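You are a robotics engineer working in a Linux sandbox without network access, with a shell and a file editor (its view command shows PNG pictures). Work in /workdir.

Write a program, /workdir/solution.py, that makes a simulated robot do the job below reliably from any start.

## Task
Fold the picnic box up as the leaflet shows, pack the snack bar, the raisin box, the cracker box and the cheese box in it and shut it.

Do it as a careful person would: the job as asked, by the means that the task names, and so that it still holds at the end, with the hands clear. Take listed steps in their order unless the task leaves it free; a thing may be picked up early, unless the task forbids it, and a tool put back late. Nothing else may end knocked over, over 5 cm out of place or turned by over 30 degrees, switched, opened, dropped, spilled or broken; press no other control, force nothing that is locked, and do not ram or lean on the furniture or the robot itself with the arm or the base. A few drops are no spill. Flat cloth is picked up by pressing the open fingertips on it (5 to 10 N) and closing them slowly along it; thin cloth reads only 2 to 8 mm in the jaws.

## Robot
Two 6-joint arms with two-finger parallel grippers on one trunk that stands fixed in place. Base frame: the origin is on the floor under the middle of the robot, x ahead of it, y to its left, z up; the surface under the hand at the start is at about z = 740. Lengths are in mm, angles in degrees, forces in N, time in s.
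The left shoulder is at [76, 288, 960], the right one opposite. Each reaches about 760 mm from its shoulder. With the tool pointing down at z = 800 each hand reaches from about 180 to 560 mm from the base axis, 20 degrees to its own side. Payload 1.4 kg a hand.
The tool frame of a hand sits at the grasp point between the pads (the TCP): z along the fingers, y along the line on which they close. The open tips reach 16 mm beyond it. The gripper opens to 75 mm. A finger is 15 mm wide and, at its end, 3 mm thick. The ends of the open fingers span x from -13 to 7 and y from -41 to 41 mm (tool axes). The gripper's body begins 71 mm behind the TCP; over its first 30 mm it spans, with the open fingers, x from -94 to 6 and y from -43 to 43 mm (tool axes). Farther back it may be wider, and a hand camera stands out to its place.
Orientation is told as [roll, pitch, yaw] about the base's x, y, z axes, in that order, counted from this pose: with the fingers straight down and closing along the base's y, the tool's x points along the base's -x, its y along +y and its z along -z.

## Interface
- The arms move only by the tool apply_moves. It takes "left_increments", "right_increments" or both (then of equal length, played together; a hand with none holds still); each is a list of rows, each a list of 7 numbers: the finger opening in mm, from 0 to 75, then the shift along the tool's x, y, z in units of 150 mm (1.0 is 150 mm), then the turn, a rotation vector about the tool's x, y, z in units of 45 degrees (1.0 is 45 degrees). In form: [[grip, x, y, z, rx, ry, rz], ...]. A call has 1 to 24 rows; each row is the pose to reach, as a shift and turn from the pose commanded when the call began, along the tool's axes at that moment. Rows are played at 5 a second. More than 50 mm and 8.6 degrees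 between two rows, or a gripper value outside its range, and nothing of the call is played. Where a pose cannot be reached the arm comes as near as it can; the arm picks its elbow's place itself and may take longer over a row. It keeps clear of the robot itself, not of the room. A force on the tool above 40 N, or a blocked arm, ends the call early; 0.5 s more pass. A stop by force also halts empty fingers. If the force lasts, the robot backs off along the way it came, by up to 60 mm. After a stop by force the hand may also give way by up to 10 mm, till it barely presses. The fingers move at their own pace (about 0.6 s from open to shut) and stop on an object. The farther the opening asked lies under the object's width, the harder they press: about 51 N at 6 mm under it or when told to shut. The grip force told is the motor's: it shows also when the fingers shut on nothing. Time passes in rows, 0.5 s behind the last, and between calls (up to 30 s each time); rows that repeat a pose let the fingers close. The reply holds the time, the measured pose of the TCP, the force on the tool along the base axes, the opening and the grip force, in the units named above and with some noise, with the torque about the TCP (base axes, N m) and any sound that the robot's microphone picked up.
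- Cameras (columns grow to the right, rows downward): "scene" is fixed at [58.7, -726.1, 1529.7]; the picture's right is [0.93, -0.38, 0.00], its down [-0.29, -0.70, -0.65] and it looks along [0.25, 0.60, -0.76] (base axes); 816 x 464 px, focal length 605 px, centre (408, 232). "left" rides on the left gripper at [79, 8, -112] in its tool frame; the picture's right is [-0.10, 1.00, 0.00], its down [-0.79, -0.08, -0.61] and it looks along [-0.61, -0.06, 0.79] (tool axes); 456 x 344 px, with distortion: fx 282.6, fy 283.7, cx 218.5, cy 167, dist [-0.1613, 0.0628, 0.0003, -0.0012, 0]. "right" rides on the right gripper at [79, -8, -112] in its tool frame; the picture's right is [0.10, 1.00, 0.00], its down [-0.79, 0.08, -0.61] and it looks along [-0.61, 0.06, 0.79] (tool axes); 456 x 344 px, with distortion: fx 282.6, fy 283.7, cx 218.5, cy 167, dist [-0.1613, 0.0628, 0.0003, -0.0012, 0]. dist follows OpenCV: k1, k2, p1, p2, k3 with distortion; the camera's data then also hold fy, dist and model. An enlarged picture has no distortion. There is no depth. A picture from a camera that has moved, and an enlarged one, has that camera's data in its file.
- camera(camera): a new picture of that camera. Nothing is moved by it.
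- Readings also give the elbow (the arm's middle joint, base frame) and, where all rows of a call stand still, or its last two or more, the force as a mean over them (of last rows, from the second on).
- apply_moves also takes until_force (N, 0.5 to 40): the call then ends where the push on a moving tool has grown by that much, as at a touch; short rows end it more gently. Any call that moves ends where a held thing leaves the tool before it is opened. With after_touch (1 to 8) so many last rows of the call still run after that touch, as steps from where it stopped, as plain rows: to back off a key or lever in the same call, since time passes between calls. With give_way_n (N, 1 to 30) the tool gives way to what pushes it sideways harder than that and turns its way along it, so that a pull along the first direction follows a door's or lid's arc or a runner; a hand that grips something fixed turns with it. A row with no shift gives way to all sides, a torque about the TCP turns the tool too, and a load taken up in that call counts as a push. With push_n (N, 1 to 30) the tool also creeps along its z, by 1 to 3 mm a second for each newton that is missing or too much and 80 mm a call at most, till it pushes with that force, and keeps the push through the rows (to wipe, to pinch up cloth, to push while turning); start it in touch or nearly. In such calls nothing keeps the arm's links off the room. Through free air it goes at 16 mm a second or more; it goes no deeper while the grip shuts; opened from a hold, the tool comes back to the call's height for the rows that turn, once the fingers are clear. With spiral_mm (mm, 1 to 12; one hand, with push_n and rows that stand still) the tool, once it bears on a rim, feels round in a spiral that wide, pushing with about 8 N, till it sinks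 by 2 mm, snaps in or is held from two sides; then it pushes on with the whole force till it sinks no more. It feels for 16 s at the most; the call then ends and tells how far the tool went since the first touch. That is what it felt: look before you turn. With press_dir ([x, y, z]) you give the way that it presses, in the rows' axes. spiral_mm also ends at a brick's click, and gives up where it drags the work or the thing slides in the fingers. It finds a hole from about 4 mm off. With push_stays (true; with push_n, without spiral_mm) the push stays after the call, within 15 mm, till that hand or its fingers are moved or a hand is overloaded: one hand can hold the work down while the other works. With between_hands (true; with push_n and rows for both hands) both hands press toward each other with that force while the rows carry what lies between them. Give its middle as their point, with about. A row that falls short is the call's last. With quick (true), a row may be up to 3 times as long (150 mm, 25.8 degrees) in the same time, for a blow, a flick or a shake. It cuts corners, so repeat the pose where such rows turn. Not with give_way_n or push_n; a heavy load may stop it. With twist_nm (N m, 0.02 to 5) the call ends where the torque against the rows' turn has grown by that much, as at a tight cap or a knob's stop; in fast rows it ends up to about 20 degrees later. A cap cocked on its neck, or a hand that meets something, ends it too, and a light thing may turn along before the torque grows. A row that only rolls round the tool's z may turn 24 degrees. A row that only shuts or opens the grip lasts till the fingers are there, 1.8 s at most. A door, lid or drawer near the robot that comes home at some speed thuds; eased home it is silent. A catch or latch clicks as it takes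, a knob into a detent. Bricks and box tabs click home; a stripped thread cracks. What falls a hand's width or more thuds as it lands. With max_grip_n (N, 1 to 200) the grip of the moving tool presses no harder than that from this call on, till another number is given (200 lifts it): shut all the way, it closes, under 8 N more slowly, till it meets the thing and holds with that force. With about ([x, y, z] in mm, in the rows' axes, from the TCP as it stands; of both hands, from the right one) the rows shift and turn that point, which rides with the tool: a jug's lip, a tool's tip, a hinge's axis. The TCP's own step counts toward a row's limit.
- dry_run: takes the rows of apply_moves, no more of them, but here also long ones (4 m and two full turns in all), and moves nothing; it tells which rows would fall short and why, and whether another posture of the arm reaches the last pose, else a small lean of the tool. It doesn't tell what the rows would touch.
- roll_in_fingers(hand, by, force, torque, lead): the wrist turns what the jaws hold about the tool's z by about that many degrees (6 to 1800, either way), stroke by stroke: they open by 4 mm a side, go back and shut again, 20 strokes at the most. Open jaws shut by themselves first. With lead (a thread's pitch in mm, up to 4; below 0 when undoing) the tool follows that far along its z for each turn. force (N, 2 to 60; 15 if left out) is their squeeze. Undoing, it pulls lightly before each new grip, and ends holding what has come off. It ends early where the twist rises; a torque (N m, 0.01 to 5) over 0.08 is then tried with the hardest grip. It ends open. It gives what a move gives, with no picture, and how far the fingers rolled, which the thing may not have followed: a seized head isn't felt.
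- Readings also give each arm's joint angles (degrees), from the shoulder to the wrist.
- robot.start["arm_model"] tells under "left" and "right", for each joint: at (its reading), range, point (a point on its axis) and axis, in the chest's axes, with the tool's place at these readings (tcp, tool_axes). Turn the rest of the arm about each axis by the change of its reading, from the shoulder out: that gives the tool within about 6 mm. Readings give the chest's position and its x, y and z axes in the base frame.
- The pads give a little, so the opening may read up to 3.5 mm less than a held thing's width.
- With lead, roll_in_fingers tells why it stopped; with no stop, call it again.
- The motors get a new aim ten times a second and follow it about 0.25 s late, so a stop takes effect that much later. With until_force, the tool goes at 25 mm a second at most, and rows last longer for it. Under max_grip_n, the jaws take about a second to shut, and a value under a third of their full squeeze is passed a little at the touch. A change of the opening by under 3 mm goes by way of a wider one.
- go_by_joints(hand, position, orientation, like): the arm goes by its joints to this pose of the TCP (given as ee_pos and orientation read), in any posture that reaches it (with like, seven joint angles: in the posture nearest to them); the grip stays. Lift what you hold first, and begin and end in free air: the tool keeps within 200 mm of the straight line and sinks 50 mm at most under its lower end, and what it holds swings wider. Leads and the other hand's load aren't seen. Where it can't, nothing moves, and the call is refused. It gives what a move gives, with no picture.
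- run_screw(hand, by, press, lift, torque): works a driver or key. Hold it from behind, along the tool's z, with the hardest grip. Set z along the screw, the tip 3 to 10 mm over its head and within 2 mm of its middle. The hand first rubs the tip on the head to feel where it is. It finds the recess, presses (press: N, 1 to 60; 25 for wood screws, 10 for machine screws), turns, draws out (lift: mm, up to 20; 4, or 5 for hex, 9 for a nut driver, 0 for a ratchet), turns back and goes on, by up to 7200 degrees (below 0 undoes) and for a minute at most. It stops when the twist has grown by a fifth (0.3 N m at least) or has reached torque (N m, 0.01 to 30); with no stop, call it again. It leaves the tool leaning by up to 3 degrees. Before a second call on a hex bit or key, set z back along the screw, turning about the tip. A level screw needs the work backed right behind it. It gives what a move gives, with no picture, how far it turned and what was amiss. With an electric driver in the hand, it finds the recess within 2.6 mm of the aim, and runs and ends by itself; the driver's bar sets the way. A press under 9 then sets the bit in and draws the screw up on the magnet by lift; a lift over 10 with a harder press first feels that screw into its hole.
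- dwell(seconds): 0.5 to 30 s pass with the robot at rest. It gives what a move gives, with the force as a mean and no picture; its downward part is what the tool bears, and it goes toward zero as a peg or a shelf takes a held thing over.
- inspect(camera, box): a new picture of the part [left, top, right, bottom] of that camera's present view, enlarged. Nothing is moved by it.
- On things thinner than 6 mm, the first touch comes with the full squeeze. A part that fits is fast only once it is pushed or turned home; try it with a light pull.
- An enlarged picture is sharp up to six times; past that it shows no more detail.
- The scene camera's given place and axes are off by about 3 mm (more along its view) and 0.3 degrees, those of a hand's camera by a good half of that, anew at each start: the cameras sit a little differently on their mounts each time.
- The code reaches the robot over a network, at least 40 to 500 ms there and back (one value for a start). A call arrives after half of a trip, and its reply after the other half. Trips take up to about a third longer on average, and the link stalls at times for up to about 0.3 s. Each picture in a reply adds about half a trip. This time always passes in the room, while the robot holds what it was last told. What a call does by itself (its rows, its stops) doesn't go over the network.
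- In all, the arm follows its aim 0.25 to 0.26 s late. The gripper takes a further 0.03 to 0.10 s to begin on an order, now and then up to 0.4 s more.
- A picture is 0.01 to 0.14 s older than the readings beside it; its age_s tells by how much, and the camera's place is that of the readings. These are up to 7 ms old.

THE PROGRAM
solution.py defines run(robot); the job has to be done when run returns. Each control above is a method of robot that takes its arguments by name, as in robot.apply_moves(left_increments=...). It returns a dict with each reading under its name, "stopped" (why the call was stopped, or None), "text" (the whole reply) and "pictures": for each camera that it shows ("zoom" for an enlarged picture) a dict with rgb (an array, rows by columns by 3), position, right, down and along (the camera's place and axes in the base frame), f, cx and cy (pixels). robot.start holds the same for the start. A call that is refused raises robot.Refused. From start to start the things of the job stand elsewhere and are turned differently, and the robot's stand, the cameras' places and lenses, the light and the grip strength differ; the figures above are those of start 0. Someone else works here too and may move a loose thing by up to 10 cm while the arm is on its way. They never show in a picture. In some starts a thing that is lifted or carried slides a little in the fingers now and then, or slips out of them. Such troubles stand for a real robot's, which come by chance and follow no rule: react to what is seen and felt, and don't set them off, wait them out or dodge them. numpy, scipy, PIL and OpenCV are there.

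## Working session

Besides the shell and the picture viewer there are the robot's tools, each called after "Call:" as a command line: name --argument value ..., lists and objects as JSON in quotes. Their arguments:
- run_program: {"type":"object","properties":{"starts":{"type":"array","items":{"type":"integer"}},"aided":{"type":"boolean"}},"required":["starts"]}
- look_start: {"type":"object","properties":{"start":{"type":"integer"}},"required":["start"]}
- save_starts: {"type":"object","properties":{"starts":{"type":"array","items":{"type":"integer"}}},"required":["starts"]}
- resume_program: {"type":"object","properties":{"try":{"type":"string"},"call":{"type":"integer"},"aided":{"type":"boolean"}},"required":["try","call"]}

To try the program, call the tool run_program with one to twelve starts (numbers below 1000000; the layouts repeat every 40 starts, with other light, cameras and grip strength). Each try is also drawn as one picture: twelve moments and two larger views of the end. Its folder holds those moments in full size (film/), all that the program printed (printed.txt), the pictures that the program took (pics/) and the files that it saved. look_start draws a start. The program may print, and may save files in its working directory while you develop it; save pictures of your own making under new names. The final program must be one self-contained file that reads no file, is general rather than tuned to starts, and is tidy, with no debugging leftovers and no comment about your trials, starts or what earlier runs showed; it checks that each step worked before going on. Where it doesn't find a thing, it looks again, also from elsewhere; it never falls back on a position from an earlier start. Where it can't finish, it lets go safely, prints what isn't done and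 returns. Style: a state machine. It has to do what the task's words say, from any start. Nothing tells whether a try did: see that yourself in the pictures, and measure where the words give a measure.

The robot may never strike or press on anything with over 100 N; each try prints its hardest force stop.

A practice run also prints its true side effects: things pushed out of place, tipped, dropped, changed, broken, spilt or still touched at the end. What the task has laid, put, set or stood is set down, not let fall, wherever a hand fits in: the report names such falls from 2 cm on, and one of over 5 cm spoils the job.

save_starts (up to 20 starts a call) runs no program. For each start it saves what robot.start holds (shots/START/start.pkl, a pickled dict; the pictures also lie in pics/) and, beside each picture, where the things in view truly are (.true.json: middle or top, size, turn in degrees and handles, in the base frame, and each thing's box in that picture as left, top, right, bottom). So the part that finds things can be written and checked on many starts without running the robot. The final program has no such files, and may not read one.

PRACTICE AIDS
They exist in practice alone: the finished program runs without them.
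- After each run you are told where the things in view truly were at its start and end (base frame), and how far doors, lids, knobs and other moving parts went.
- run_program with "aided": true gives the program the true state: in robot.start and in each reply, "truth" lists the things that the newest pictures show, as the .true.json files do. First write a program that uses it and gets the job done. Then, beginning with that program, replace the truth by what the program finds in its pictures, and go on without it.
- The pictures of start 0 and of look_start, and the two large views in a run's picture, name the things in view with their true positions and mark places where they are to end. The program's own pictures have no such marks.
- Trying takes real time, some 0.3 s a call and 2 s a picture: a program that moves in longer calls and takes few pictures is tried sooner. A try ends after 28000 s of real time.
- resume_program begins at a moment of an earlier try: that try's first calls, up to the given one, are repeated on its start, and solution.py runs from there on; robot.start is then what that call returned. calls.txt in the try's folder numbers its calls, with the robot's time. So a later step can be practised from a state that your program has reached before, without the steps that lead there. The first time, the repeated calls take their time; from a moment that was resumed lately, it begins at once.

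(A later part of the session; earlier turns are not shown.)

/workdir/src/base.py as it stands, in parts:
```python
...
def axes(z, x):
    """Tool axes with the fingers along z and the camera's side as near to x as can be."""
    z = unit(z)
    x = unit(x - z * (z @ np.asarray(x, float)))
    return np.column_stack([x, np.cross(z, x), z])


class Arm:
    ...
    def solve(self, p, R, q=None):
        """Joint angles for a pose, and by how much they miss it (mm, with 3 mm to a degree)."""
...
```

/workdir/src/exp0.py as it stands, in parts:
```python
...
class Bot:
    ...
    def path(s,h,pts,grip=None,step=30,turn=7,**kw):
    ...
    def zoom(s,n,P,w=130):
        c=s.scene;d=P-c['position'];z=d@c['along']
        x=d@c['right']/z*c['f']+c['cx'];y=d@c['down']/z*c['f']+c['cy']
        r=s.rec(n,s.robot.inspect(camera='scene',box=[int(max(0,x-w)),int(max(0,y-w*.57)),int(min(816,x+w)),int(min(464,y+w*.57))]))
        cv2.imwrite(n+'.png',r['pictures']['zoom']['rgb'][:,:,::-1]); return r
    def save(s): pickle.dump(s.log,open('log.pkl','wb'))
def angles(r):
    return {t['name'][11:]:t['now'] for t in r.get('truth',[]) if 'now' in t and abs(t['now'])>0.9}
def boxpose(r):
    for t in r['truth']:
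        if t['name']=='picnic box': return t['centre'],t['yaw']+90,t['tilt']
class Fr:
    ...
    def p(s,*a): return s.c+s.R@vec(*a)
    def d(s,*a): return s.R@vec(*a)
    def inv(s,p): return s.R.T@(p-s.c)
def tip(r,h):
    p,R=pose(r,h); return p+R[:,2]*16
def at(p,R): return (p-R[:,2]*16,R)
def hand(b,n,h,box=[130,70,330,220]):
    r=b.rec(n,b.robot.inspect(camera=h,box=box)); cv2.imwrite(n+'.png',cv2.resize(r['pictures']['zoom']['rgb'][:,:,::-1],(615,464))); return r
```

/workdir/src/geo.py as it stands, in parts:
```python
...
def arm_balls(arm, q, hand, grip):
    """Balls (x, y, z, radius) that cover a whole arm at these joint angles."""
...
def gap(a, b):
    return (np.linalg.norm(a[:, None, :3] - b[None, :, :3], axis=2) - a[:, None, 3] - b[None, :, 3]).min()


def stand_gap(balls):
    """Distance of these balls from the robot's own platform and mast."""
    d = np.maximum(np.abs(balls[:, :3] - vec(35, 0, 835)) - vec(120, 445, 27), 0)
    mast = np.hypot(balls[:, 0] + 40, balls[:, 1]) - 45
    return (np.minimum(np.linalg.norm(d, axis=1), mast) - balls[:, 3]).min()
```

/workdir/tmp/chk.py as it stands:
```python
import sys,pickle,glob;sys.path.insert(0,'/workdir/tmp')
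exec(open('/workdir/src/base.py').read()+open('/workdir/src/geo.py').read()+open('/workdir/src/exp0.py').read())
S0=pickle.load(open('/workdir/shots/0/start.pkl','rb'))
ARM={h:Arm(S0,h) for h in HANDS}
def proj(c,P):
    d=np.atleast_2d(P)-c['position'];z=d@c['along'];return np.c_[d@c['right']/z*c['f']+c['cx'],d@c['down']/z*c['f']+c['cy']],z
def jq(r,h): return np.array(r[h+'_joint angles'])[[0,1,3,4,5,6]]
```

View /workdir/tmp/m1.png

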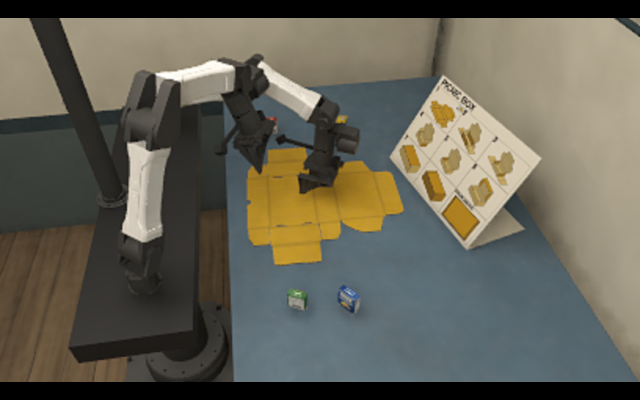

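```bash
cd /workdir
cat >> tmp/chk.py <<'E'
def check(name,L=None,R=None):
    out=[name];B={}
    for h,v in (('left',L),('right',R)):
        if v is None: continue
        (p,Rm),g=v;q,e=ARM[h].solve(p,Rm);B[h]=arm_balls(ARM[h],q,h,g)
        out+=[h[0],q.round().astype(int).tolist(),'err',round(e),'stand',round(stand_gap(B[h][4:])),'low',round((B[h][14:33,2]-B[h][14:33,3]).min()-740)]
    if len(B)==2: out+=['gap',round(gap(B['left'],B['right']))]
    print(*out)
E
cat > src/e1.py <<'E'
def poses(F):
    def PL(th,dz,A=-66):
        R=axes(F.d(-np.tan(np.radians(th)),0,-1),F.d(0,1,0))
        return (F.p(A,90,3+dz)-16*R[:,2]-R[:,1]*36.5*np.sign(R[:,1]@F.d(1,0,0)),R)
    def PR(th,rad,tilt=35,off=0,v=-70):
        R=axes(F.d(np.tan(np.radians(tilt)),0.35,-1),F.d(0,-1,0)); t=np.radians(th)
        return at(F.p(-66.5-rad*np.cos(t)-off*np.sin(t),v,1.5+rad*np.sin(t)-off*np.cos(t)),R)
    def H(z): return at(F.p(20,60,z),axes(F.d(0.2,-0.5,-1),F.d(-1,0,0)))
    return PL,PR,H
def run(robot):
    b=Bot(robot); b.scene=robot.start['pictures']['scene']; F=Fr(robot.start); PL,PR,H=poses(F)
    def show(n,h='right'):
        print(n,F.inv(tip(b.r,h)).round()[::2],np.round(b.r[h+'_wrist_force'])[::2],b.r[h+'_opening'],{k[:10]:v for k,v in angles(b.r).items()},boxpose(b.r)[0][0])
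    b.path('right',[PR(0,90,off=-120),PR(0,90,off=-10)],grip=0)
    b.path('right',[PR(0,90,off=-1)],step=3)
    b.path('left',[PL(-2,100),PL(-2,10)],grip=75)
    b.path('left',[PL(-2,-11)],step=2); show('down','left')
    hand(b,'zb','left',[100,40,360,240])
    b.path('left',[PL(-2,-11)]*3,grip=0,max_grip_n=6); show('shut','left')
    for th in [5,12]:
        b.path('left',[PL(th,-10)],turn=3); show(th,'left')
    hand(b,'zc','right',[0,0,456,344])
    b.path('right',[PR(0,58,off=-1.5),PR(15,50)],step=4); show('under')
    b.path('left',[PL(12,-10)]*2,grip=75,max_grip_n=200); show('open')
    b.path('left',[PL(12,60),H(60),H(12)],grip=0); b.path('left',[H(-8)],step=3); show('held')
    last=15
    for th in [30,60,90,105,120,135]:
        b.path('right',[PR(a,45,25,3) for a in range(last,th+1,15)],step=10); show(f'push{th}')
        last=max(0,th-60)
        b.path('right',[PR(a,45,25,3) for a in range(th,last-1,-15)],step=10); show('off')
    b.r=robot.dwell(seconds=20); show('later')
    hand(b,'ze','right',[0,0,456,344])
    b.save()
E
python3 - <<'E'
exec(open('tmp/chk.py').read()+open('src/e1.py').read())
F=Fr({'truth':[{'name':'picnic box','centre':[418,38,741],'yaw':-93,'tilt':0}]});PL,PR,H=poses(F)
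check('a',(PL(-2,0),75),(PR(0,90),0));check('a',(PL(12,0),75),(PR(15,50),0));check('b',(H(0),0),(PR(135,45,25),0))
E
cat src/base.py src/exp0.py src/e1.py > solution.py
```

```text
a l [40, 31, 121, 27, 91, -53] err 0 stand 96 low 85 r [72, 29, 140, -17, 117, -27] err 0 stand -16 low 47 gap 26
a l [36, 39, 105, 46, 84, -58] err 0 stand 116 low 86 r [64, 28, 137, -16, 114, -35] err 0 stand 27 low 60 gap 5
b l [17, 45, 101, 17, 67, 20] err 0 stand 169 low 58 r [47, 29, 122, 0, 97, -45] err 0 stand 135 low 91 gap 90
```

Call:
run_program --starts '[36]' --aided true

```text
start 36: the program ran to its end; ended at 84 s after 27 calls; force stops 0; side effects: picnic is still touched; picture: runs/017_start36/film.png
truly, at the start (base frame, mm): picnic box middle [418.0, 38.0, 741.0], turned -93.0 degrees; snack bar middle [623.0, 368.0, 750.0], turned 67.0 degrees; picnic box inside top [422.0, 38.0, 743.0], turned -93.0 degrees; raisin box middle [390.0, 379.0, 768.0], turned -180.0 degrees; cracker box middle [508.0, -349.0, 768.0], turned -51.0 degrees; cheese box middle [389.0, -328.0, 765.0], turned 152.0 degrees; picnic box left outer wall middle [425.0, 178.0, 741.0], turned to 0.0 degrees (shut 90.0, open 0.0); picnic box left wall top middle [427.0, 212.0, 741.0], turned to 0.0 degrees (shut 90.0, open 0.0); picnic box left front ear middle [328.0, 177.0, 741.0], turned to -0.0 degrees (shut 90.0, open 0.0); picnic box left inner wall middle [429.0, 247.0, 741.0], turned to 0.0 degrees (shut 90.0, open 0.0); picnic box left back ear middle [522.0, 168.0, 741.0], turned to 0.0 degrees (shut 90.0, open 0.0); picnic box front wall middle [321.0, 43.0, 741.0], turned to 0.0 degrees (shut 90.0, open 0.0); picnic box right front ear middle [315.0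, -92.0, 741.0], turned to -0.0 degrees (shut 90.0, open 0.0); picnic box back wall middle [516.0, 33.0, 741.0], turned to -0.0 degrees (shut 90.0, open 0.0); picnic box right outer wall middle [411.0, -102.0, 741.0], turned to 0.0 degrees (shut 90.0, open 0.0); picnic box right wall top middle [409.0, -137.0, 741.0], turned to 0.0 degrees (shut 90.0, open 0.0)
truly, at the end (base frame, mm): picnic box middle [407.0, 38.0, 741.0], turned -91.0 degrees; snack bar middle [623.0, 368.0, 750.0], turned 67.0 degrees; picnic box inside top [411.0, 38.0, 743.0], turned -91.0 degrees; raisin box middle [390.0, 379.0, 768.0], turned -180.0 degrees; cracker box middle [508.0, -349.0, 768.0], turned -51.0 degrees; cheese box middle [389.0, -328.0, 765.0], turned 152.0 degrees; picnic box right front ear middle [307.0, -94.0, 742.0], turned to 0.1 degrees (shut 90.0, open 0.0); picnic box left outer wall middle [410.0, 178.0, 742.0], turned to 0.1 degrees (shut 90.0, open 0.0); picnic box back wall middle [505.0, 36.0, 741.0], turned to 0.0 degrees (shut 90.0, open 0.0); picnic box left back ear middle [507.0, 171.0, 742.0], turned to 0.0 degrees (shut 90.0, open 0.0); picnic box front wall middle [309.0, 41.0, 742.0], turned to 0.0 degrees (shut 90.0, open 0.0); picnic box right outer wall middle [404.0, -102.0, 741.0], turned to 0.0 degrees (shut 90.0, open 0.0); picnic box left wall top middle [411.0, 213.0, 742.0], turned to -0.0 degrees (shut 90.0, open 0.0); picnic box right wall top middle [403.0, -136.0, 742.0], turned to 0.0 degrees (shut 90.0, open 0.0); picnic box left front ear middle [314.0, 176.0, 742.0], turned to 0.1 degrees (shut 90.0, open 0.0); picnic box left inner wall middle [412.0, 248.0, 742.0], turned to -0.0 degrees (shut 90.0, open 0.0)
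truly, parts that move: picnic box left outer wall turns from 90 (shut) to 0 (open) degrees: 0 at the start, 0 to 0.1 on the way, 0.1 at the end; picnic box left wall top turns from 90 (shut) to 0 (open) degrees: 0 at the start, 0 to 0 on the way, -0 at the end; picnic box left front ear turns from 90 (shut) to 0 (open) degrees: -0 at the start, -0 to 0.1 on the way, 0.1 at the end; picnic box left inner wall turns from 90 (shut) to 0 (open) degrees: 0 at the start, 0 to 0 on the way, -0 at the end; picnic box left back ear turns from 90 (shut) to 0 (open) degrees: 0 at the start, 0 to 0 on the way, 0 at the end; picnic box front wall turns from 90 (shut) to 0 (open) degrees: 0 at the start, 0 to 0.1 on the way, 0 at the end; picnic box right front ear turns from 90 (shut) to 0 (open) degrees: -0 at the start, -0 to 0.1 on the way, 0.1 at the end; picnic box back wall turns from 90 (shut) to 0 (open) degrees: -0 at the start, -0.1 to -0 on the way, 0 at the end
STOP  ["row 17 (row 17: the arm would meet the robot's body; short by 28.0 mm and 0.0 degrees)"]
STOP  ["row 15 (row 15: the arm would meet the robot's body; short by 3.0 mm and 0.0 degrees)"]
down [-106.   -0.] [ 3. 30.] 74.9 {} 418.0
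shut [-107.   -0.] [-2. 29.] 64.0 {} 414.0
5 [-98.   3.] [-3. 20.] 46.0 {} 414.0
12 [-92.   6.] [ 0. 14.] 27.6 {} 412.0
STOP  ["row 1 (row 1: the arm would meet the robot's body; short by 3.0 mm and 0.0 degrees)"]
under [-156.   54.] [-1.  1.] 0.0 {} 407.0
open [-156.   54.] [1. 0.] 0.0 {} 407.0
held [-156.   54.] [0. 1.] 0.0 {} 406.0
push30 [-107.   20.] [ 1. -3.] 0.0 {} 406.0
off [-108.    4.] [-14.  29.] 0.0 {} 406.0
push60 [-92.  36.] [ 0. -2.] 0.0 {} 406.0
off [-109.    4.] [-14.  28.] 0.0 {} 407.0
push90 [-68.  45.] [-2.  1.] 0.0 {} 407.0
off [-107.   20.] [1. 3.] 0.0 {} 407.0
push105 [-57.  46.] [-3.  1.] 0.0 {} 407.0
off [-100.   30.] [-0.  3.] 0.0 {} 407.0
push120 [-47.  41.] [-2.  1.] 0.0 {} 407.0
off [-92.  38.] [0. 0.] 0.0 {} 407.0
push135 [-37.  34.] [-4.  1.] 0.0 {} 407.0
off [-81.  44.] [ 3. -0.] 0.0 {} 407.0
later [-81.  44.] [ 1. -1.] 0.0 {} 407.0
```

```bash
cd /workdir; ls; ls src tmp runs; wc -l src/*
```

```text
pics
runs
shots
solution.py
src
start0
tmp
runs:
003_start22
004_start0
005_start0
006_start0
007_start0
008_start0
009_start0
010_start0
011_start0
012_start36
013_start36
014_start36
015_start0
016_start0
017_start36

src:
base.py
e1.py
exp0.py
geo.py

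tmp:
chk.py
m1.png
m2.png
mont.py
zm.py
  71 src/base.py
  33 src/e1.py
  52 src/exp0.py
  38 src/geo.py
 194 total
```

```bash
cd /workdir; cat src/base.py src/geo.py src/exp0.py src/e1.py; cat tmp/chk.py
```

```text
import numpy as np
import cv2
from scipy.spatial.transform import Rotation as Rot

DOWN = np.diag([-1.0, 1.0, -1.0])
HANDS = ("left", "right")
EX, EY, EZ = np.eye(3)


def vec(*a):
    return np.array(a, float)


def unit(v):
    return np.asarray(v, float) / np.linalg.norm(v)


def rot(axis, deg):
    return cv2.Rodrigues(unit(axis) * np.radians(deg))[0]


def expm(w):
    return cv2.Rodrigues(np.asarray(w, float))[0]


def logm(R):
    return Rot.from_matrix(R).as_rotvec()


def axes(z, x):
    """Tool axes with the fingers along z and the camera's side as near to x as can be."""
    z = unit(z)
    x = unit(x - z * (z @ np.asarray(x, float)))
    return np.column_stack([x, np.cross(z, x), z])


class Arm:
    """Kinematics of one arm, in the base frame."""

    def __init__(self, start, hand):
        m = start["arm_model"][hand]
        C, c = np.array(start["chest axes"]).T, np.array(start["chest position"])
        use = [0, 1, 3, 4, 5, 6]
        self.q0 = np.array(m["at"])[use]
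        self.lo, self.hi = np.array(m["range"])[use].T
        self.point = np.array(m["point"])[use] @ C.T + c
        self.axis = np.array([unit(a) for a in np.array(m["axis"])[use] @ C.T])
        self.tcp = C @ m["tcp"] + c
        self.tool = Rot.from_matrix(C @ np.array(m["tool_axes"]).T).as_matrix()

    def chain(self, q):
        R, t, points, dirs = np.eye(3), np.zeros(3), [], []
        for p, a, d in zip(self.point, self.axis, np.radians(q - self.q0)):
            points.append(R @ p + t)
            dirs.append(R @ a)
            R = R @ expm(a * d)
            t = points[-1] - R @ p
        return R @ self.tcp + t, R @ self.tool, np.array(points), np.array(dirs)

    def solve(self, p, R, q=None):
        """Joint angles for a pose, and by how much they miss it (mm, with 3 mm to a degree)."""
        q = self.q0.copy() if q is None else q.copy()
        for _ in range(40):
            p1, R1, points, dirs = self.chain(q)
            e = np.r_[p - p1, 170 * cv2.Rodrigues(R @ R1.T)[0].ravel()]
            if e @ e < 0.01:
                break
            J = np.vstack([np.cross(dirs, p1 - points).T, 170 * dirs.T])
            d = np.degrees(np.linalg.solve(J.T @ J + 100 * np.eye(6), J.T @ e))
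            q = np.clip(q + d * min(1, 25 / np.abs(d).max()), self.lo, self.hi)
        return q, np.linalg.norm(e)


def hand_points(hand, grip):
    """Balls (x, y, z, radius) that cover a gripper, in its tool frame."""
    out = [(-43, 0, z, 31) for z in (-110, -135, -160)]
    out += [(79, 8 if hand == "left" else -8, -112, 20), (45, 0, -115, 8), (15, 0, -118, 8), (-80, 0, -100, 18)]
    out += [(x, y, -80, 11) for x in (-84, -55, -28, -3) for y in (-35, 0, 35)]
    for s in (-1, 1):
        for x, y, z, r in ((-1, 1, 13, 3), (0, 2, 2, 4), (-13, 2, 2, 4), (-2, 5, -15, 6), (-29, 5, -15, 6), (-4, 9, -35, 9),
                           (-25, 9, -35, 9), (-45, 9, -35, 9), (-7, 14, -58, 12), (-35, 14, -58, 12), (-62, 14, -58, 12), (-88, 14, -62, 11)):
            out.append((x, s * (y + grip / 2), z, r))
    return np.array(out, float)


def arm_balls(arm, q, hand, grip):
    """Balls (x, y, z, radius) that cover a whole arm at these joint angles."""
    p, R, P, D = arm.chain(q)
    shoulder, elbow, wrist = P[1], P[2], P[3]
    along = unit(wrist - elbow)
    knee = elbow + 14 * along + 58 * np.cross(along, D[2])
    out = [np.r_[shoulder + (elbow - shoulder) * t, 36] for t in (0.2, 0.4, 0.6, 0.8)]
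    out += [np.r_[elbow, 50], np.r_[knee, 45], np.r_[wrist, 44]]
    out += [np.r_[knee + (wrist - knee) * t, 35] for t in (0.2, 0.4, 0.6, 0.8)]
    centre = p + R @ vec(-43, 0, -167)
    out += [np.r_[P[4] + unit(P[4] - centre) * d, 35] for d in (0, 25)] + [np.r_[(wrist + P[4]) / 2, 36]]
    h = hand_points(hand, grip)
    return np.vstack([out, np.column_stack([h[:, :3] @ R.T + p, h[:, 3]])])


def gap(a, b):
    return (np.linalg.norm(a[:, None, :3] - b[None, :, :3], axis=2) - a[:, None, 3] - b[None, :, 3]).min()


def stand_gap(balls):
    """Distance of these balls from the robot's own platform and mast."""
    d = np.maximum(np.abs(balls[:, :3] - vec(35, 0, 835)) - vec(120, 445, 27), 0)
    mast = np.hypot(balls[:, 0] + 40, balls[:, 1]) - 45
    return (np.minimum(np.linalg.norm(d, axis=1), mast) - balls[:, 3]).min()
import pickle
def pose(r,h):
    return np.array(r[h+'_ee_pos'],float), Rot.from_euler('xyz',r[h+'_orientation'],degrees=True).as_matrix()@DOWN
class Bot:
    def __init__(s,robot):
        s.robot=robot; s.r=robot.start; s.cmd={h:pose(s.r,h) for h in HANDS}; s.grip={h:s.r[h+'_opening'] for h in HANDS}
        s.log=[]; s.n=0; s.scene=None
    def rec(s,n,r):
        s.log.append((n,r,dict(s.cmd))); return r
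    def path(s,h,pts,grip=None,step=30,turn=7,**kw):
        if grip is not None: s.grip[h]=grip
        p,R=s.cmd[h]; rows=[]
        for p1,R1 in pts:
            w=logm(R.T@R1); n=int(max(1,np.ceil(np.linalg.norm(p1-p)/step),np.ceil(np.degrees(np.linalg.norm(w))/turn)))
            rows+=[(p+(p1-p)*k/n,R@expm(w*k/n)) for k in range(1,n+1)]
            p,R=p1,R1
        while rows:
            part,rows=rows[:24],rows[24:]
            p0,R0=s.cmd[h]
            inc=[[float(s.grip[h])]+[float(x) for x in np.r_[R0.T@(p-p0)/150,np.degrees(logm(R0.T@R))/45]] for p,R in part]
            s.r=s.robot.apply_moves(**{h+'_increments':inc},**kw)
            s.cmd[h]=part[-1]
            s.rec('move',s.r)
            short=[v for k,v in s.r.items() if 'out of reach' in k]
            if s.r['stopped'] or short:
                if 'until_force' not in kw or short: print('STOP',(s.r['stopped'] or '')[:60],short)
                s.cmd[h]=pose(s.r,h); break
        return s.r
    def go(s,h,p,R=None,**kw):
        return s.path(h,[(np.array(p,float),s.cmd[h][1] if R is None else R)],**kw)
    def zoom(s,n,P,w=130):
        c=s.scene;d=P-c['position'];z=d@c['along']
        x=d@c['right']/z*c['f']+c['cx'];y=d@c['down']/z*c['f']+c['cy']
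        r=s.rec(n,s.robot.inspect(camera='scene',box=[int(max(0,x-w)),int(max(0,y-w*.57)),int(min(816,x+w)),int(min(464,y+w*.57))]))
        cv2.imwrite(n+'.png',r['pictures']['zoom']['rgb'][:,:,::-1]); return r
    def save(s): pickle.dump(s.log,open('log.pkl','wb'))
def angles(r):
    return {t['name'][11:]:t['now'] for t in r.get('truth',[]) if 'now' in t and abs(t['now'])>0.9}
def boxpose(r):
    for t in r['truth']:
        if t['name']=='picnic box': return t['centre'],t['yaw']+90,t['tilt']
class Fr:
    def __init__(s,r):
        c,a,_=boxpose(r); s.R=rot(EZ,a); s.c=vec(c[0],c[1],740)
    def p(s,*a): return s.c+s.R@vec(*a)
    def d(s,*a): return s.R@vec(*a)
    def inv(s,p): return s.R.T@(p-s.c)
def tip(r,h):
    p,R=pose(r,h); return p+R[:,2]*16
def at(p,R): return (p-R[:,2]*16,R)
def hand(b,n,h,box=[130,70,330,220]):
    r=b.rec(n,b.robot.inspect(camera=h,box=box)); cv2.imwrite(n+'.png',cv2.resize(r['pictures']['zoom']['rgb'][:,:,::-1],(615,464))); return r
def poses(F):
    def PL(th,dz,A=-66):
        R=axes(F.d(-np.tan(np.radians(th)),0,-1),F.d(0,1,0))
        return (F.p(A,90,3+dz)-16*R[:,2]-R[:,1]*36.5*np.sign(R[:,1]@F.d(1,0,0)),R)
    def PR(th,rad,tilt=35,off=0,v=-70):
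        R=axes(F.d(np.tan(np.radians(tilt)),0.35,-1),F.d(0,-1,0)); t=np.radians(th)
        return at(F.p(-66.5-rad*np.cos(t)-off*np.sin(t),v,1.5+rad*np.sin(t)-off*np.cos(t)),R)
    def H(z): return at(F.p(20,60,z),axes(F.d(0.2,-0.5,-1),F.d(-1,0,0)))
    return PL,PR,H
def run(robot):
    b=Bot(robot); b.scene=robot.start['pictures']['scene']; F=Fr(robot.start); PL,PR,H=poses(F)
    def show(n,h='right'):
        print(n,F.inv(tip(b.r,h)).round()[::2],np.round(b.r[h+'_wrist_force'])[::2],b.r[h+'_opening'],{k[:10]:v for k,v in angles(b.r).items()},boxpose(b.r)[0][0])
    b.path('right',[PR(0,90,off=-120),PR(0,90,off=-10)],grip=0)
    b.path('right',[PR(0,90,off=-1)],step=3)
    b.path('left',[PL(-2,100),PL(-2,10)],grip=75)
    b.path('left',[PL(-2,-11)],step=2); show('down','left')
    hand(b,'zb','left',[100,40,360,240])
    b.path('left',[PL(-2,-11)]*3,grip=0,max_grip_n=6); show('shut','left')
    for th in [5,12]:
        b.path('left',[PL(th,-10)],turn=3); show(th,'left')
    hand(b,'zc','right',[0,0,456,344])
    b.path('right',[PR(0,58,off=-1.5),PR(15,50)],step=4); show('under')
    b.path('left',[PL(12,-10)]*2,grip=75,max_grip_n=200); show('open')
    b.path('left',[PL(12,60),H(60),H(12)],grip=0); b.path('left',[H(-8)],step=3); show('held')
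    last=15
    for th in [30,60,90,105,120,135]:
        b.path('right',[PR(a,45,25,3) for a in range(last,th+1,15)],step=10); show(f'push{th}')
        last=max(0,th-60)
        b.path('right',[PR(a,45,25,3) for a in range(th,last-1,-15)],step=10); show('off')
    b.r=robot.dwell(seconds=20); show('later')
    hand(b,'ze','right',[0,0,456,344])
    b.save()
import sys,pickle,glob;sys.path.insert(0,'/workdir/tmp')
exec(open('/workdir/src/base.py').read()+open('/workdir/src/geo.py').read()+open('/workdir/src/exp0.py').read())
S0=pickle.load(open('/workdir/shots/0/start.pkl','rb'))
ARM={h:Arm(S0,h) for h in HANDS}
def proj(c,P):
    d=np.atleast_2d(P)-c['position'];z=d@c['along'];return np.c_[d@c['right']/z*c['f']+c['cx'],d@c['down']/z*c['f']+c['cy']],z
def jq(r,h): return np.array(r[h+'_joint angles'])[[0,1,3,4,5,6]]
def check(name,L=None,R=None):
    out=[name];B={}
    for h,v in (('left',L),('right',R)):
        if v is None: continue
        (p,Rm),g=v;q,e=ARM[h].solve(p,Rm);B[h]=arm_balls(ARM[h],q,h,g)
        out+=[h[0],q.round().astype(int).tolist(),'err',round(e),'stand',round(stand_gap(B[h][4:])),'low',round((B[h][14:33,2]-B[h][14:33,3]).min()-740)]
    if len(B)==2: out+=['gap',round(gap(B['left'],B['right']))]
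    print(*out)
```

View /workdir/start0/pics/000_scene.png

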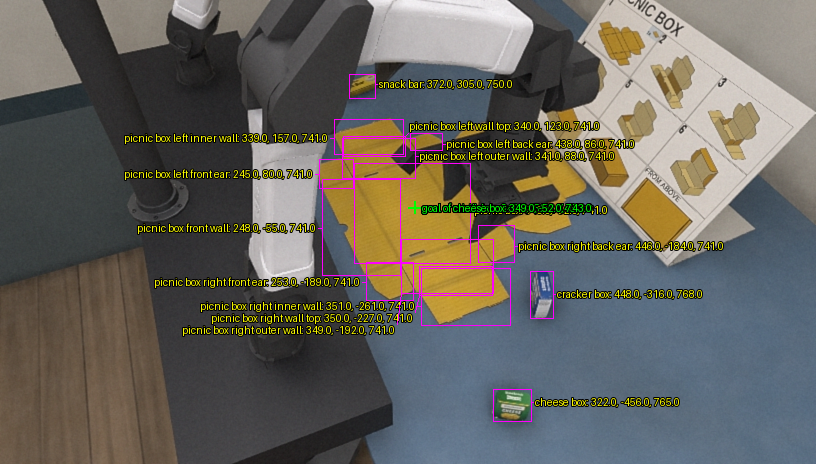

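```bash
cd /workdir; cat runs/008_start0/calls.txt | cut -c1-150; tail -30 runs/008_start0/printed.txt | cut -c1-260; ls runs/008_start0
```

```text
1 2.8 s apply_moves
2 2.9 s inspect
3 5.3 s apply_moves
4 6.7 s apply_moves
5 8.9 s apply_moves
6 9.0 s inspect
7 10.3 s apply_moves
8 11.3 s apply_moves
9 12.5 s apply_moves
10 12.6 s inspect
11 14.4 s apply_moves
12 16.1 s apply_moves
13 17.6 s apply_moves
14 19.8 s apply_moves
15 19.9 s inspect
16 21.1 s apply_moves
17 22.1 s apply_moves
18 23.3 s apply_moves
19 23.5 s inspect
20 25.3 s apply_moves
21 26.9 s apply_moves
22 28.3 s apply_moves
23 30.2 s apply_moves
24 30.3 s inspect
25 32.8 s apply_moves
26 33.8 s apply_moves
27 35.0 s apply_moves
28 35.1 s inspect
29 36.9 s apply_moves
30 38.5 s apply_moves
31 39.9 s apply_moves
32 41.5 s apply_moves
33 41.8 s inspect
34 44.2 s apply_moves
35 45.3 s apply_moves
36 46.5 s apply_moves
37 46.6 s inspect
38 48.4 s apply_moves
down10 [ -1.4 258.8  -1.4] [-2.2, 0.7, 14.4] {}
in [ -3.1 247.5  -1.4] [-0.4, 7.6, 10.8] {}
up [ -2.6 234.7   1.3] [1.9, -0.2, -1.7] {}
up [ -2.7 234.3   4.7] [1.3, 1.3, -1.9] {'left outer wall': 1.6}
up [ -1.2 232.   12. ] [0.5, -0.1, -1.8] {'left inner wall': 1.0, 'left wall top': 1.2}
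off [ -0.7 260.5  49.7] [0.2, 0.2, -2.4] {'left inner wall': 1.0, 'left wall top': 1.2}
down25 [ -0.8 257.9  -0.5] [2.9, 3.8, 14.4] {'left inner wall': 1.0, 'left wall top': 1.2}
in [ -2.5 253.9  -1.9] [2.1, 17.3, 31.4] {'left inner wall': 1.0, 'left wall top': 1.2}
up [ -1.1 254.1  -0.5] [2.6, 12.1, 19.8] {'left inner wall': 1.0, 'left wall top': 1.2}
up [ -1.7 235.8   4. ] [0.6, 1.6, 0.6] {'left inner wall': 1.0, 'left wall top': 1.2}
up [ -1.  231.    9.6] [1.4, 1.2, -1.4] {'left inner wall': 1.0, 'left wall top': 1.2}
off [  0.6 260.4  48.7] [2.9, 0.0, -1.9] {'left inner wall': 1.0, 'left wall top': 1.2}
down45 [ -1. 257.   0.] [-1.7, 5.9, 12.5] {'left inner wall': 1.0, 'left wall top': 1.2}
stopped stopped in row 7 (left hand): the force on the tool passed its limit at 40 N (the readings are from after the stop); the commanded pose is now the measured one
in [-2.000e-01  2.445e+02  1.400e+00] [0.4, 4.1, 4.8] {'left inner wall': 1.0, 'left wall top': 1.2}
up [ -0.9 229.    1.7] [-1.4, 1.4, 2.3] {'left inner wall': 1.4, 'left wall top': 1.7, 'left outer wall': 3.4}
up [ -0.6 228.6   3.2] [1.0, 1.5, -1.8] {'left inner wall': 1.4, 'left wall top': 1.7, 'left outer wall': 4.0}
up [-2.000e-01  2.277e+02  9.000e+00] [0.6, 1.0, -2.0] {'left inner wall': 2.3, 'left wall top': 2.7, 'left outer wall': 5.7}
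off [ -0.6 261.1  47.4] [0.8, -0.6, -2.3] {'left inner wall': 1.2, 'left wall top': 1.1}
down60 [  0.5 254.6   0.6] [-2.0, 3.5, 8.0] {'left inner wall': 1.2, 'left wall top': 1.1}
stopped stopped in row 5 (left hand): the force on the tool passed its limit at 40 N (the readings are from after the stop); the commanded pose is now the measured one
in [ -0.5 244.2   1.8] [0.0, 0.6, 0.7] {'left inner wall': 1.2, 'left wall top': 1.1}
up [ -0.4 231.    1.4] [1.3, 10.9, 6.4] {}
up [ -0.9 230.3   2.3] [1.7, 4.9, -1.1] {}
up [  0.7 230.3   7.4] [-1.1, 1.3, -1.1] {'left outer wall': 2.6}
off [  0.  261.6  48.1] [0.1, 0.4, -1.8] {}
calls.txt
film
film.png
log.pkl
pics
printed.txt
solution.py
z10a.png
z10b.png
z25a.png
z25b.png
z45a.png
z45b.png
z60a.png
z60b.png
za.png
```

```bash
cd /workdir; sed -n '/^def run/,$p' runs/008_start0/solution.py; python3 - <<'E'
import pickle
S=pickle.load(open('shots/0/start.pkl','rb'))
print(S.keys())
import json
T=json.load(open('shots/0/pics/000_scene.true.json')) if False else None
import glob;print(glob.glob('shots/0/*'),glob.glob('shots/0/pics/*'))
L=pickle.load(open('runs/008_start0/log.pkl','rb'))
r=L[26][1]
for t in r['truth'][:20]: print(t)
print({k:v for k,v in r.items() if k not in('truth','pictures','text')})
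E
```

```text
def run(robot):
    b=Bot(robot); b.scene=robot.start['pictures']['scene']; F=Fr(robot.start)
    G=40
    def ft(p,R): return p+16*R[:,2]+R[:,1]*G/2
    def show(n,h):
        print(n,F.inv(ft(*pose(b.r,h))).round(1),b.r[h+'_wrist_force'],angles(b.r))
    RL=axes(F.d(0,0.3,-1),F.d(-1,0,0))
    b.path('right',[at(F.p(0,-30,100),RL),at(F.p(0,-30,15),RL),at(F.p(0,-30,-5),RL)],grip=0)
    hand(b,'za','left',[0,0,456,344])
    for tilt in [10,25,45,60]:
        R=axes(F.d(0,-np.tan(np.radians(tilt)),-1),F.d(-1,0,0))
        def P(*a): return (F.p(*a)-16*R[:,2]-R[:,1]*G/2,R)
        b.path('left',[P(0,258,50),P(0,258,10)],grip=G)
        b.path('left',[P(0,258,-5)],step=4); show(f'down{tilt}','left')
        b.path('left',[P(0,228,-4)],step=4); show('in','left')
        hand(b,f'z{tilt}a','left')
        for z in [2,6,12]:
            b.path('left',[P(0,228,z)],step=2); show('up','left')
        hand(b,f'z{tilt}b','left')
        b.path('left',[P(0,260,14),P(0,260,50)],step=15); show('off','left')
    b.save()
dict_keys(['stopped', 'text', 'time_s', 'left_ee_pos', 'left_orientation', 'left_wrist_force', 'left_wrist_torque', 'left_opening', 'left_finger_force', 'left_joint angles', 'left_elbow', 'right_ee_pos', 'right_orientation', 'right_wrist_force', 'right_wrist_torque', 'right_opening', 'right_finger_force', 'right_joint angles', 'right_elbow', 'chest position', 'chest axes', 'pictures', 'arm_model'])
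['shots/0/start.pkl', 'shots/0/pics'] ['shots/0/pics/000_scene.png', 'shots/0/pics/000_left.json', 'shots/0/pics/000_left.png', 'shots/0/pics/000_scene.json', 'shots/0/pics/000_scene.true.json', 'shots/0/pics/000_right.true.json', 'shots/0/pics/000_right.png', 'shots/0/pics/000_left.true.json', 'shots/0/pics/000_right.json']
{'name': 'picnic box', 'centre': [345.0, -51.0, 741.0], 'size': [216.0, 133.0, 3.0], 'yaw': -88.0, 'tilt': 0, 'foot_top_z': [740.0, 743.0]}
{'name': 'snack bar', 'centre': [372.0, 305.0, 750.0], 'size': [125.0, 34.0, 21.0], 'yaw': 10.0, 'tilt': 0, 'foot_top_z': [740.0, 761.0]}
{'name': 'picnic box inside', 'top': [349.0, -51.0, 743.0], 'size': [172.0, 106.0], 'yaw': -88.0}
{'name': 'cracker box', 'centre': [448.0, -316.0, 768.0], 'size': [52.0, 22.0, 56.0], 'yaw': -113.0, 'tilt': 0, 'foot_top_z': [740.0, 796.0]}
{'name': 'cheese box', 'centre': [322.0, -456.0, 765.0], 'size': [46.0, 20.0, 50.0], 'yaw': -31.0, 'tilt': 0, 'foot_top_z': [740.0, 790.0]}
{'name': 'picnic box left inner wall', 'centre': [339.0, 157.0, 755.0], 'handles': [[338.0, 180.0, 759.0]], 'moves': 'turns', 'axis': [1.0, 0.03, 0.0], 'pivot': [340.0, 126.0, 749.0], 'now': 2.3, 'shut_open': [90.0, 0.0]}
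{'name': 'picnic box left wall top', 'centre': [340.0, 123.0, 748.0], 'moves': 'turns', 'axis': [1.0, 0.03, 0.0], 'pivot': [340.0, 120.0, 748.0], 'now': 2.7, 'shut_open': [90.0, 0.0]}
{'name': 'picnic box left outer wall', 'centre': [341.0, 88.0, 745.0], 'moves': 'turns', 'axis': [1.0, 0.03, 0.0], 'pivot': [342.0, 57.0, 741.0], 'now': 5.7, 'shut_open': [90.0, 0.0]}
{'name': 'picnic box right outer wall', 'centre': [349.0, -191.0, 742.0], 'moves': 'turns', 'axis': [-1.0, -0.03, 0.0], 'pivot': [348.0, -160.0, 741.0], 'now': 0.0, 'shut_open': [90.0, 0.0]}
{'name': 'picnic box back wall', 'centre': [443.0, -48.0, 741.0], 'moves': 'turns', 'axis': [0.03, -1.0, 0.0], 'pivot': [412.0, -49.0, 741.0], 'now': 0.0, 'shut_open': [90.0, 0.0]}
{'name': 'picnic box front wall', 'centre': [247.0, -54.0, 742.0], 'moves': 'turns', 'axis': [-0.03, 1.0, 0.0], 'pivot': [279.0, -53.0, 741.0], 'now': 0.0, 'shut_open': [90.0, 0.0]}
{'name': 'picnic box right back ear', 'centre': [446.0, -183.0, 742.0], 'handles': [[442.0, -208.0, 742.0]], 'moves': 'turns', 'axis': [-1.0, -0.03, 0.0], 'pivot': [447.0, -153.0, 741.0], 'now': 0.0, 'shut_open': [90.0, 0.0]}
{'name': 'picnic box right wall top', 'centre': [350.0, -226.0, 742.0], 'moves': 'turns', 'axis': [-1.0, -0.03, 0.0], 'pivot': [350.0, -223.0, 742.0], 'now': -0.0, 'shut_open': [90.0, 0.0]}
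{'name': 'picnic box right front ear', 'centre': [252.0, -189.0, 742.0], 'handles': [[257.0, -213.0, 742.0]], 'moves': 'turns', 'axis': [-1.0, -0.03, 0.0], 'pivot': [249.0, -159.0, 742.0], 'now': 0.0, 'shut_open': [90.0, 0.0]}
{'name': 'picnic box left front ear', 'centre': [244.0, 81.0, 742.0], 'handles': [[248.0, 105.0, 742.0]], 'moves': 'turns', 'axis': [1.0, 0.03, 0.0], 'pivot': [243.0, 51.0, 742.0], 'now': 0.0, 'shut_open': [90.0, 0.0]}
{'name': 'picnic box left back ear', 'centre': [438.0, 86.0, 742.0], 'handles': [[433.0, 111.0, 742.0]], 'moves': 'turns', 'axis': [1.0, 0.03, 0.0], 'pivot': [441.0, 56.0, 742.0], 'now': 0.0, 'shut_open': [90.0, 0.0]}
{'stopped': None, 'time_s': 35.0, 'left_ee_pos': [336.9, 172.6, 774.4], 'left_orientation': [-44.7, -0.2, 1.7], 'left_wrist_force': [0.6, 1.0, -2.0], 'left_wrist_torque': [-0.01, -0.02, 0.02], 'left_opening': 40.0, 'left_finger_force': 0.8, 'left_joint angles': [1.6, 35.1, 0.0, 124.7, 16.7, 45.4, 4.8], 'left_elbow': [231.9, 295.1, 1175.9], 'right_ee_pos': [346.8, -85.1, 759.6], 'right_orientation': [17.8, 0.5, 1.5], 'right_wrist_force': [-0.2, -1.1, 5.1], 'right_wrist_torque': [0.0, -0.04, -0.01], 'right_opening': 0.0, 'right_finger_force': 36.1, 'right_joint angles': [26.3, 38.1, 0.0, 110.1, 24.6, 73.7, 25.9], 'right_elbow': [224.0, -219.0, 1168.2], "left joints allow a turn about the tool's z of": [130.0, -120.0], 'chest position': [-0.0, -0.1, 960.0], 'chest axes': [[1.0, 0.0, 0.0001], [0.0, 1.0, 0.0], [-0.0001, 0.0, 1.0]], 'stops so far': '1, the hardest at 40 N'}
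```

```bash
cd /workdir; cat > src/e1.py <<'E'
def run(robot):
    b=Bot(robot); r=robot.camera(camera='scene'); b.scene=r['pictures']['scene']; F=Fr(r)
    G=40
    def P(th,rad,tilt=45):
        R=axes(F.d(0,-np.tan(np.radians(tilt)),-1),F.d(-1,0,0)); t=np.radians(th)
        return (F.p(0,108+rad*np.cos(t),1.5+rad*np.sin(t))-16*R[:,2]-R[:,1]*G/2,R)
    def show(n):
        a=angles(b.r); print(n,[a.get('left '+k,0) for k in('outer wall','wall top','inner wall')],np.round(b.r['left_wrist_force']),boxpose(b.r))
    b.cmd['left']=P(5,120)
    b.path('left',[P(10,112),P(15,100)],step=5,grip=G); show('in')
    last=15
    for th,rad in [(30,95),(45,90),(60,85),(75,80),(90,60),(100,50),(120,50),(135,50)]:
        tl=lambda a: max(20,45-a*0.3)
        b.path('left',[P(a,rad,tl(a)) for a in np.linspace(last,th,6)],step=8); show(f'push{th}')
        if th in(60,90,120): b.zoom(f'z{th}',F.p(0,110,50))
        last=max(8,th-75)
        b.path('left',[P(a,rad+10,tl(a)) for a in np.linspace(th,last,8)],step=8); show('  off')
    for k in range(3):
        b.r=robot.dwell(seconds=10); show('later')
    b.zoom('zz',F.p(0,110,50))
    b.save()
E
cat src/base.py src/exp0.py src/e1.py > solution.py
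```

```text
(no output)
```

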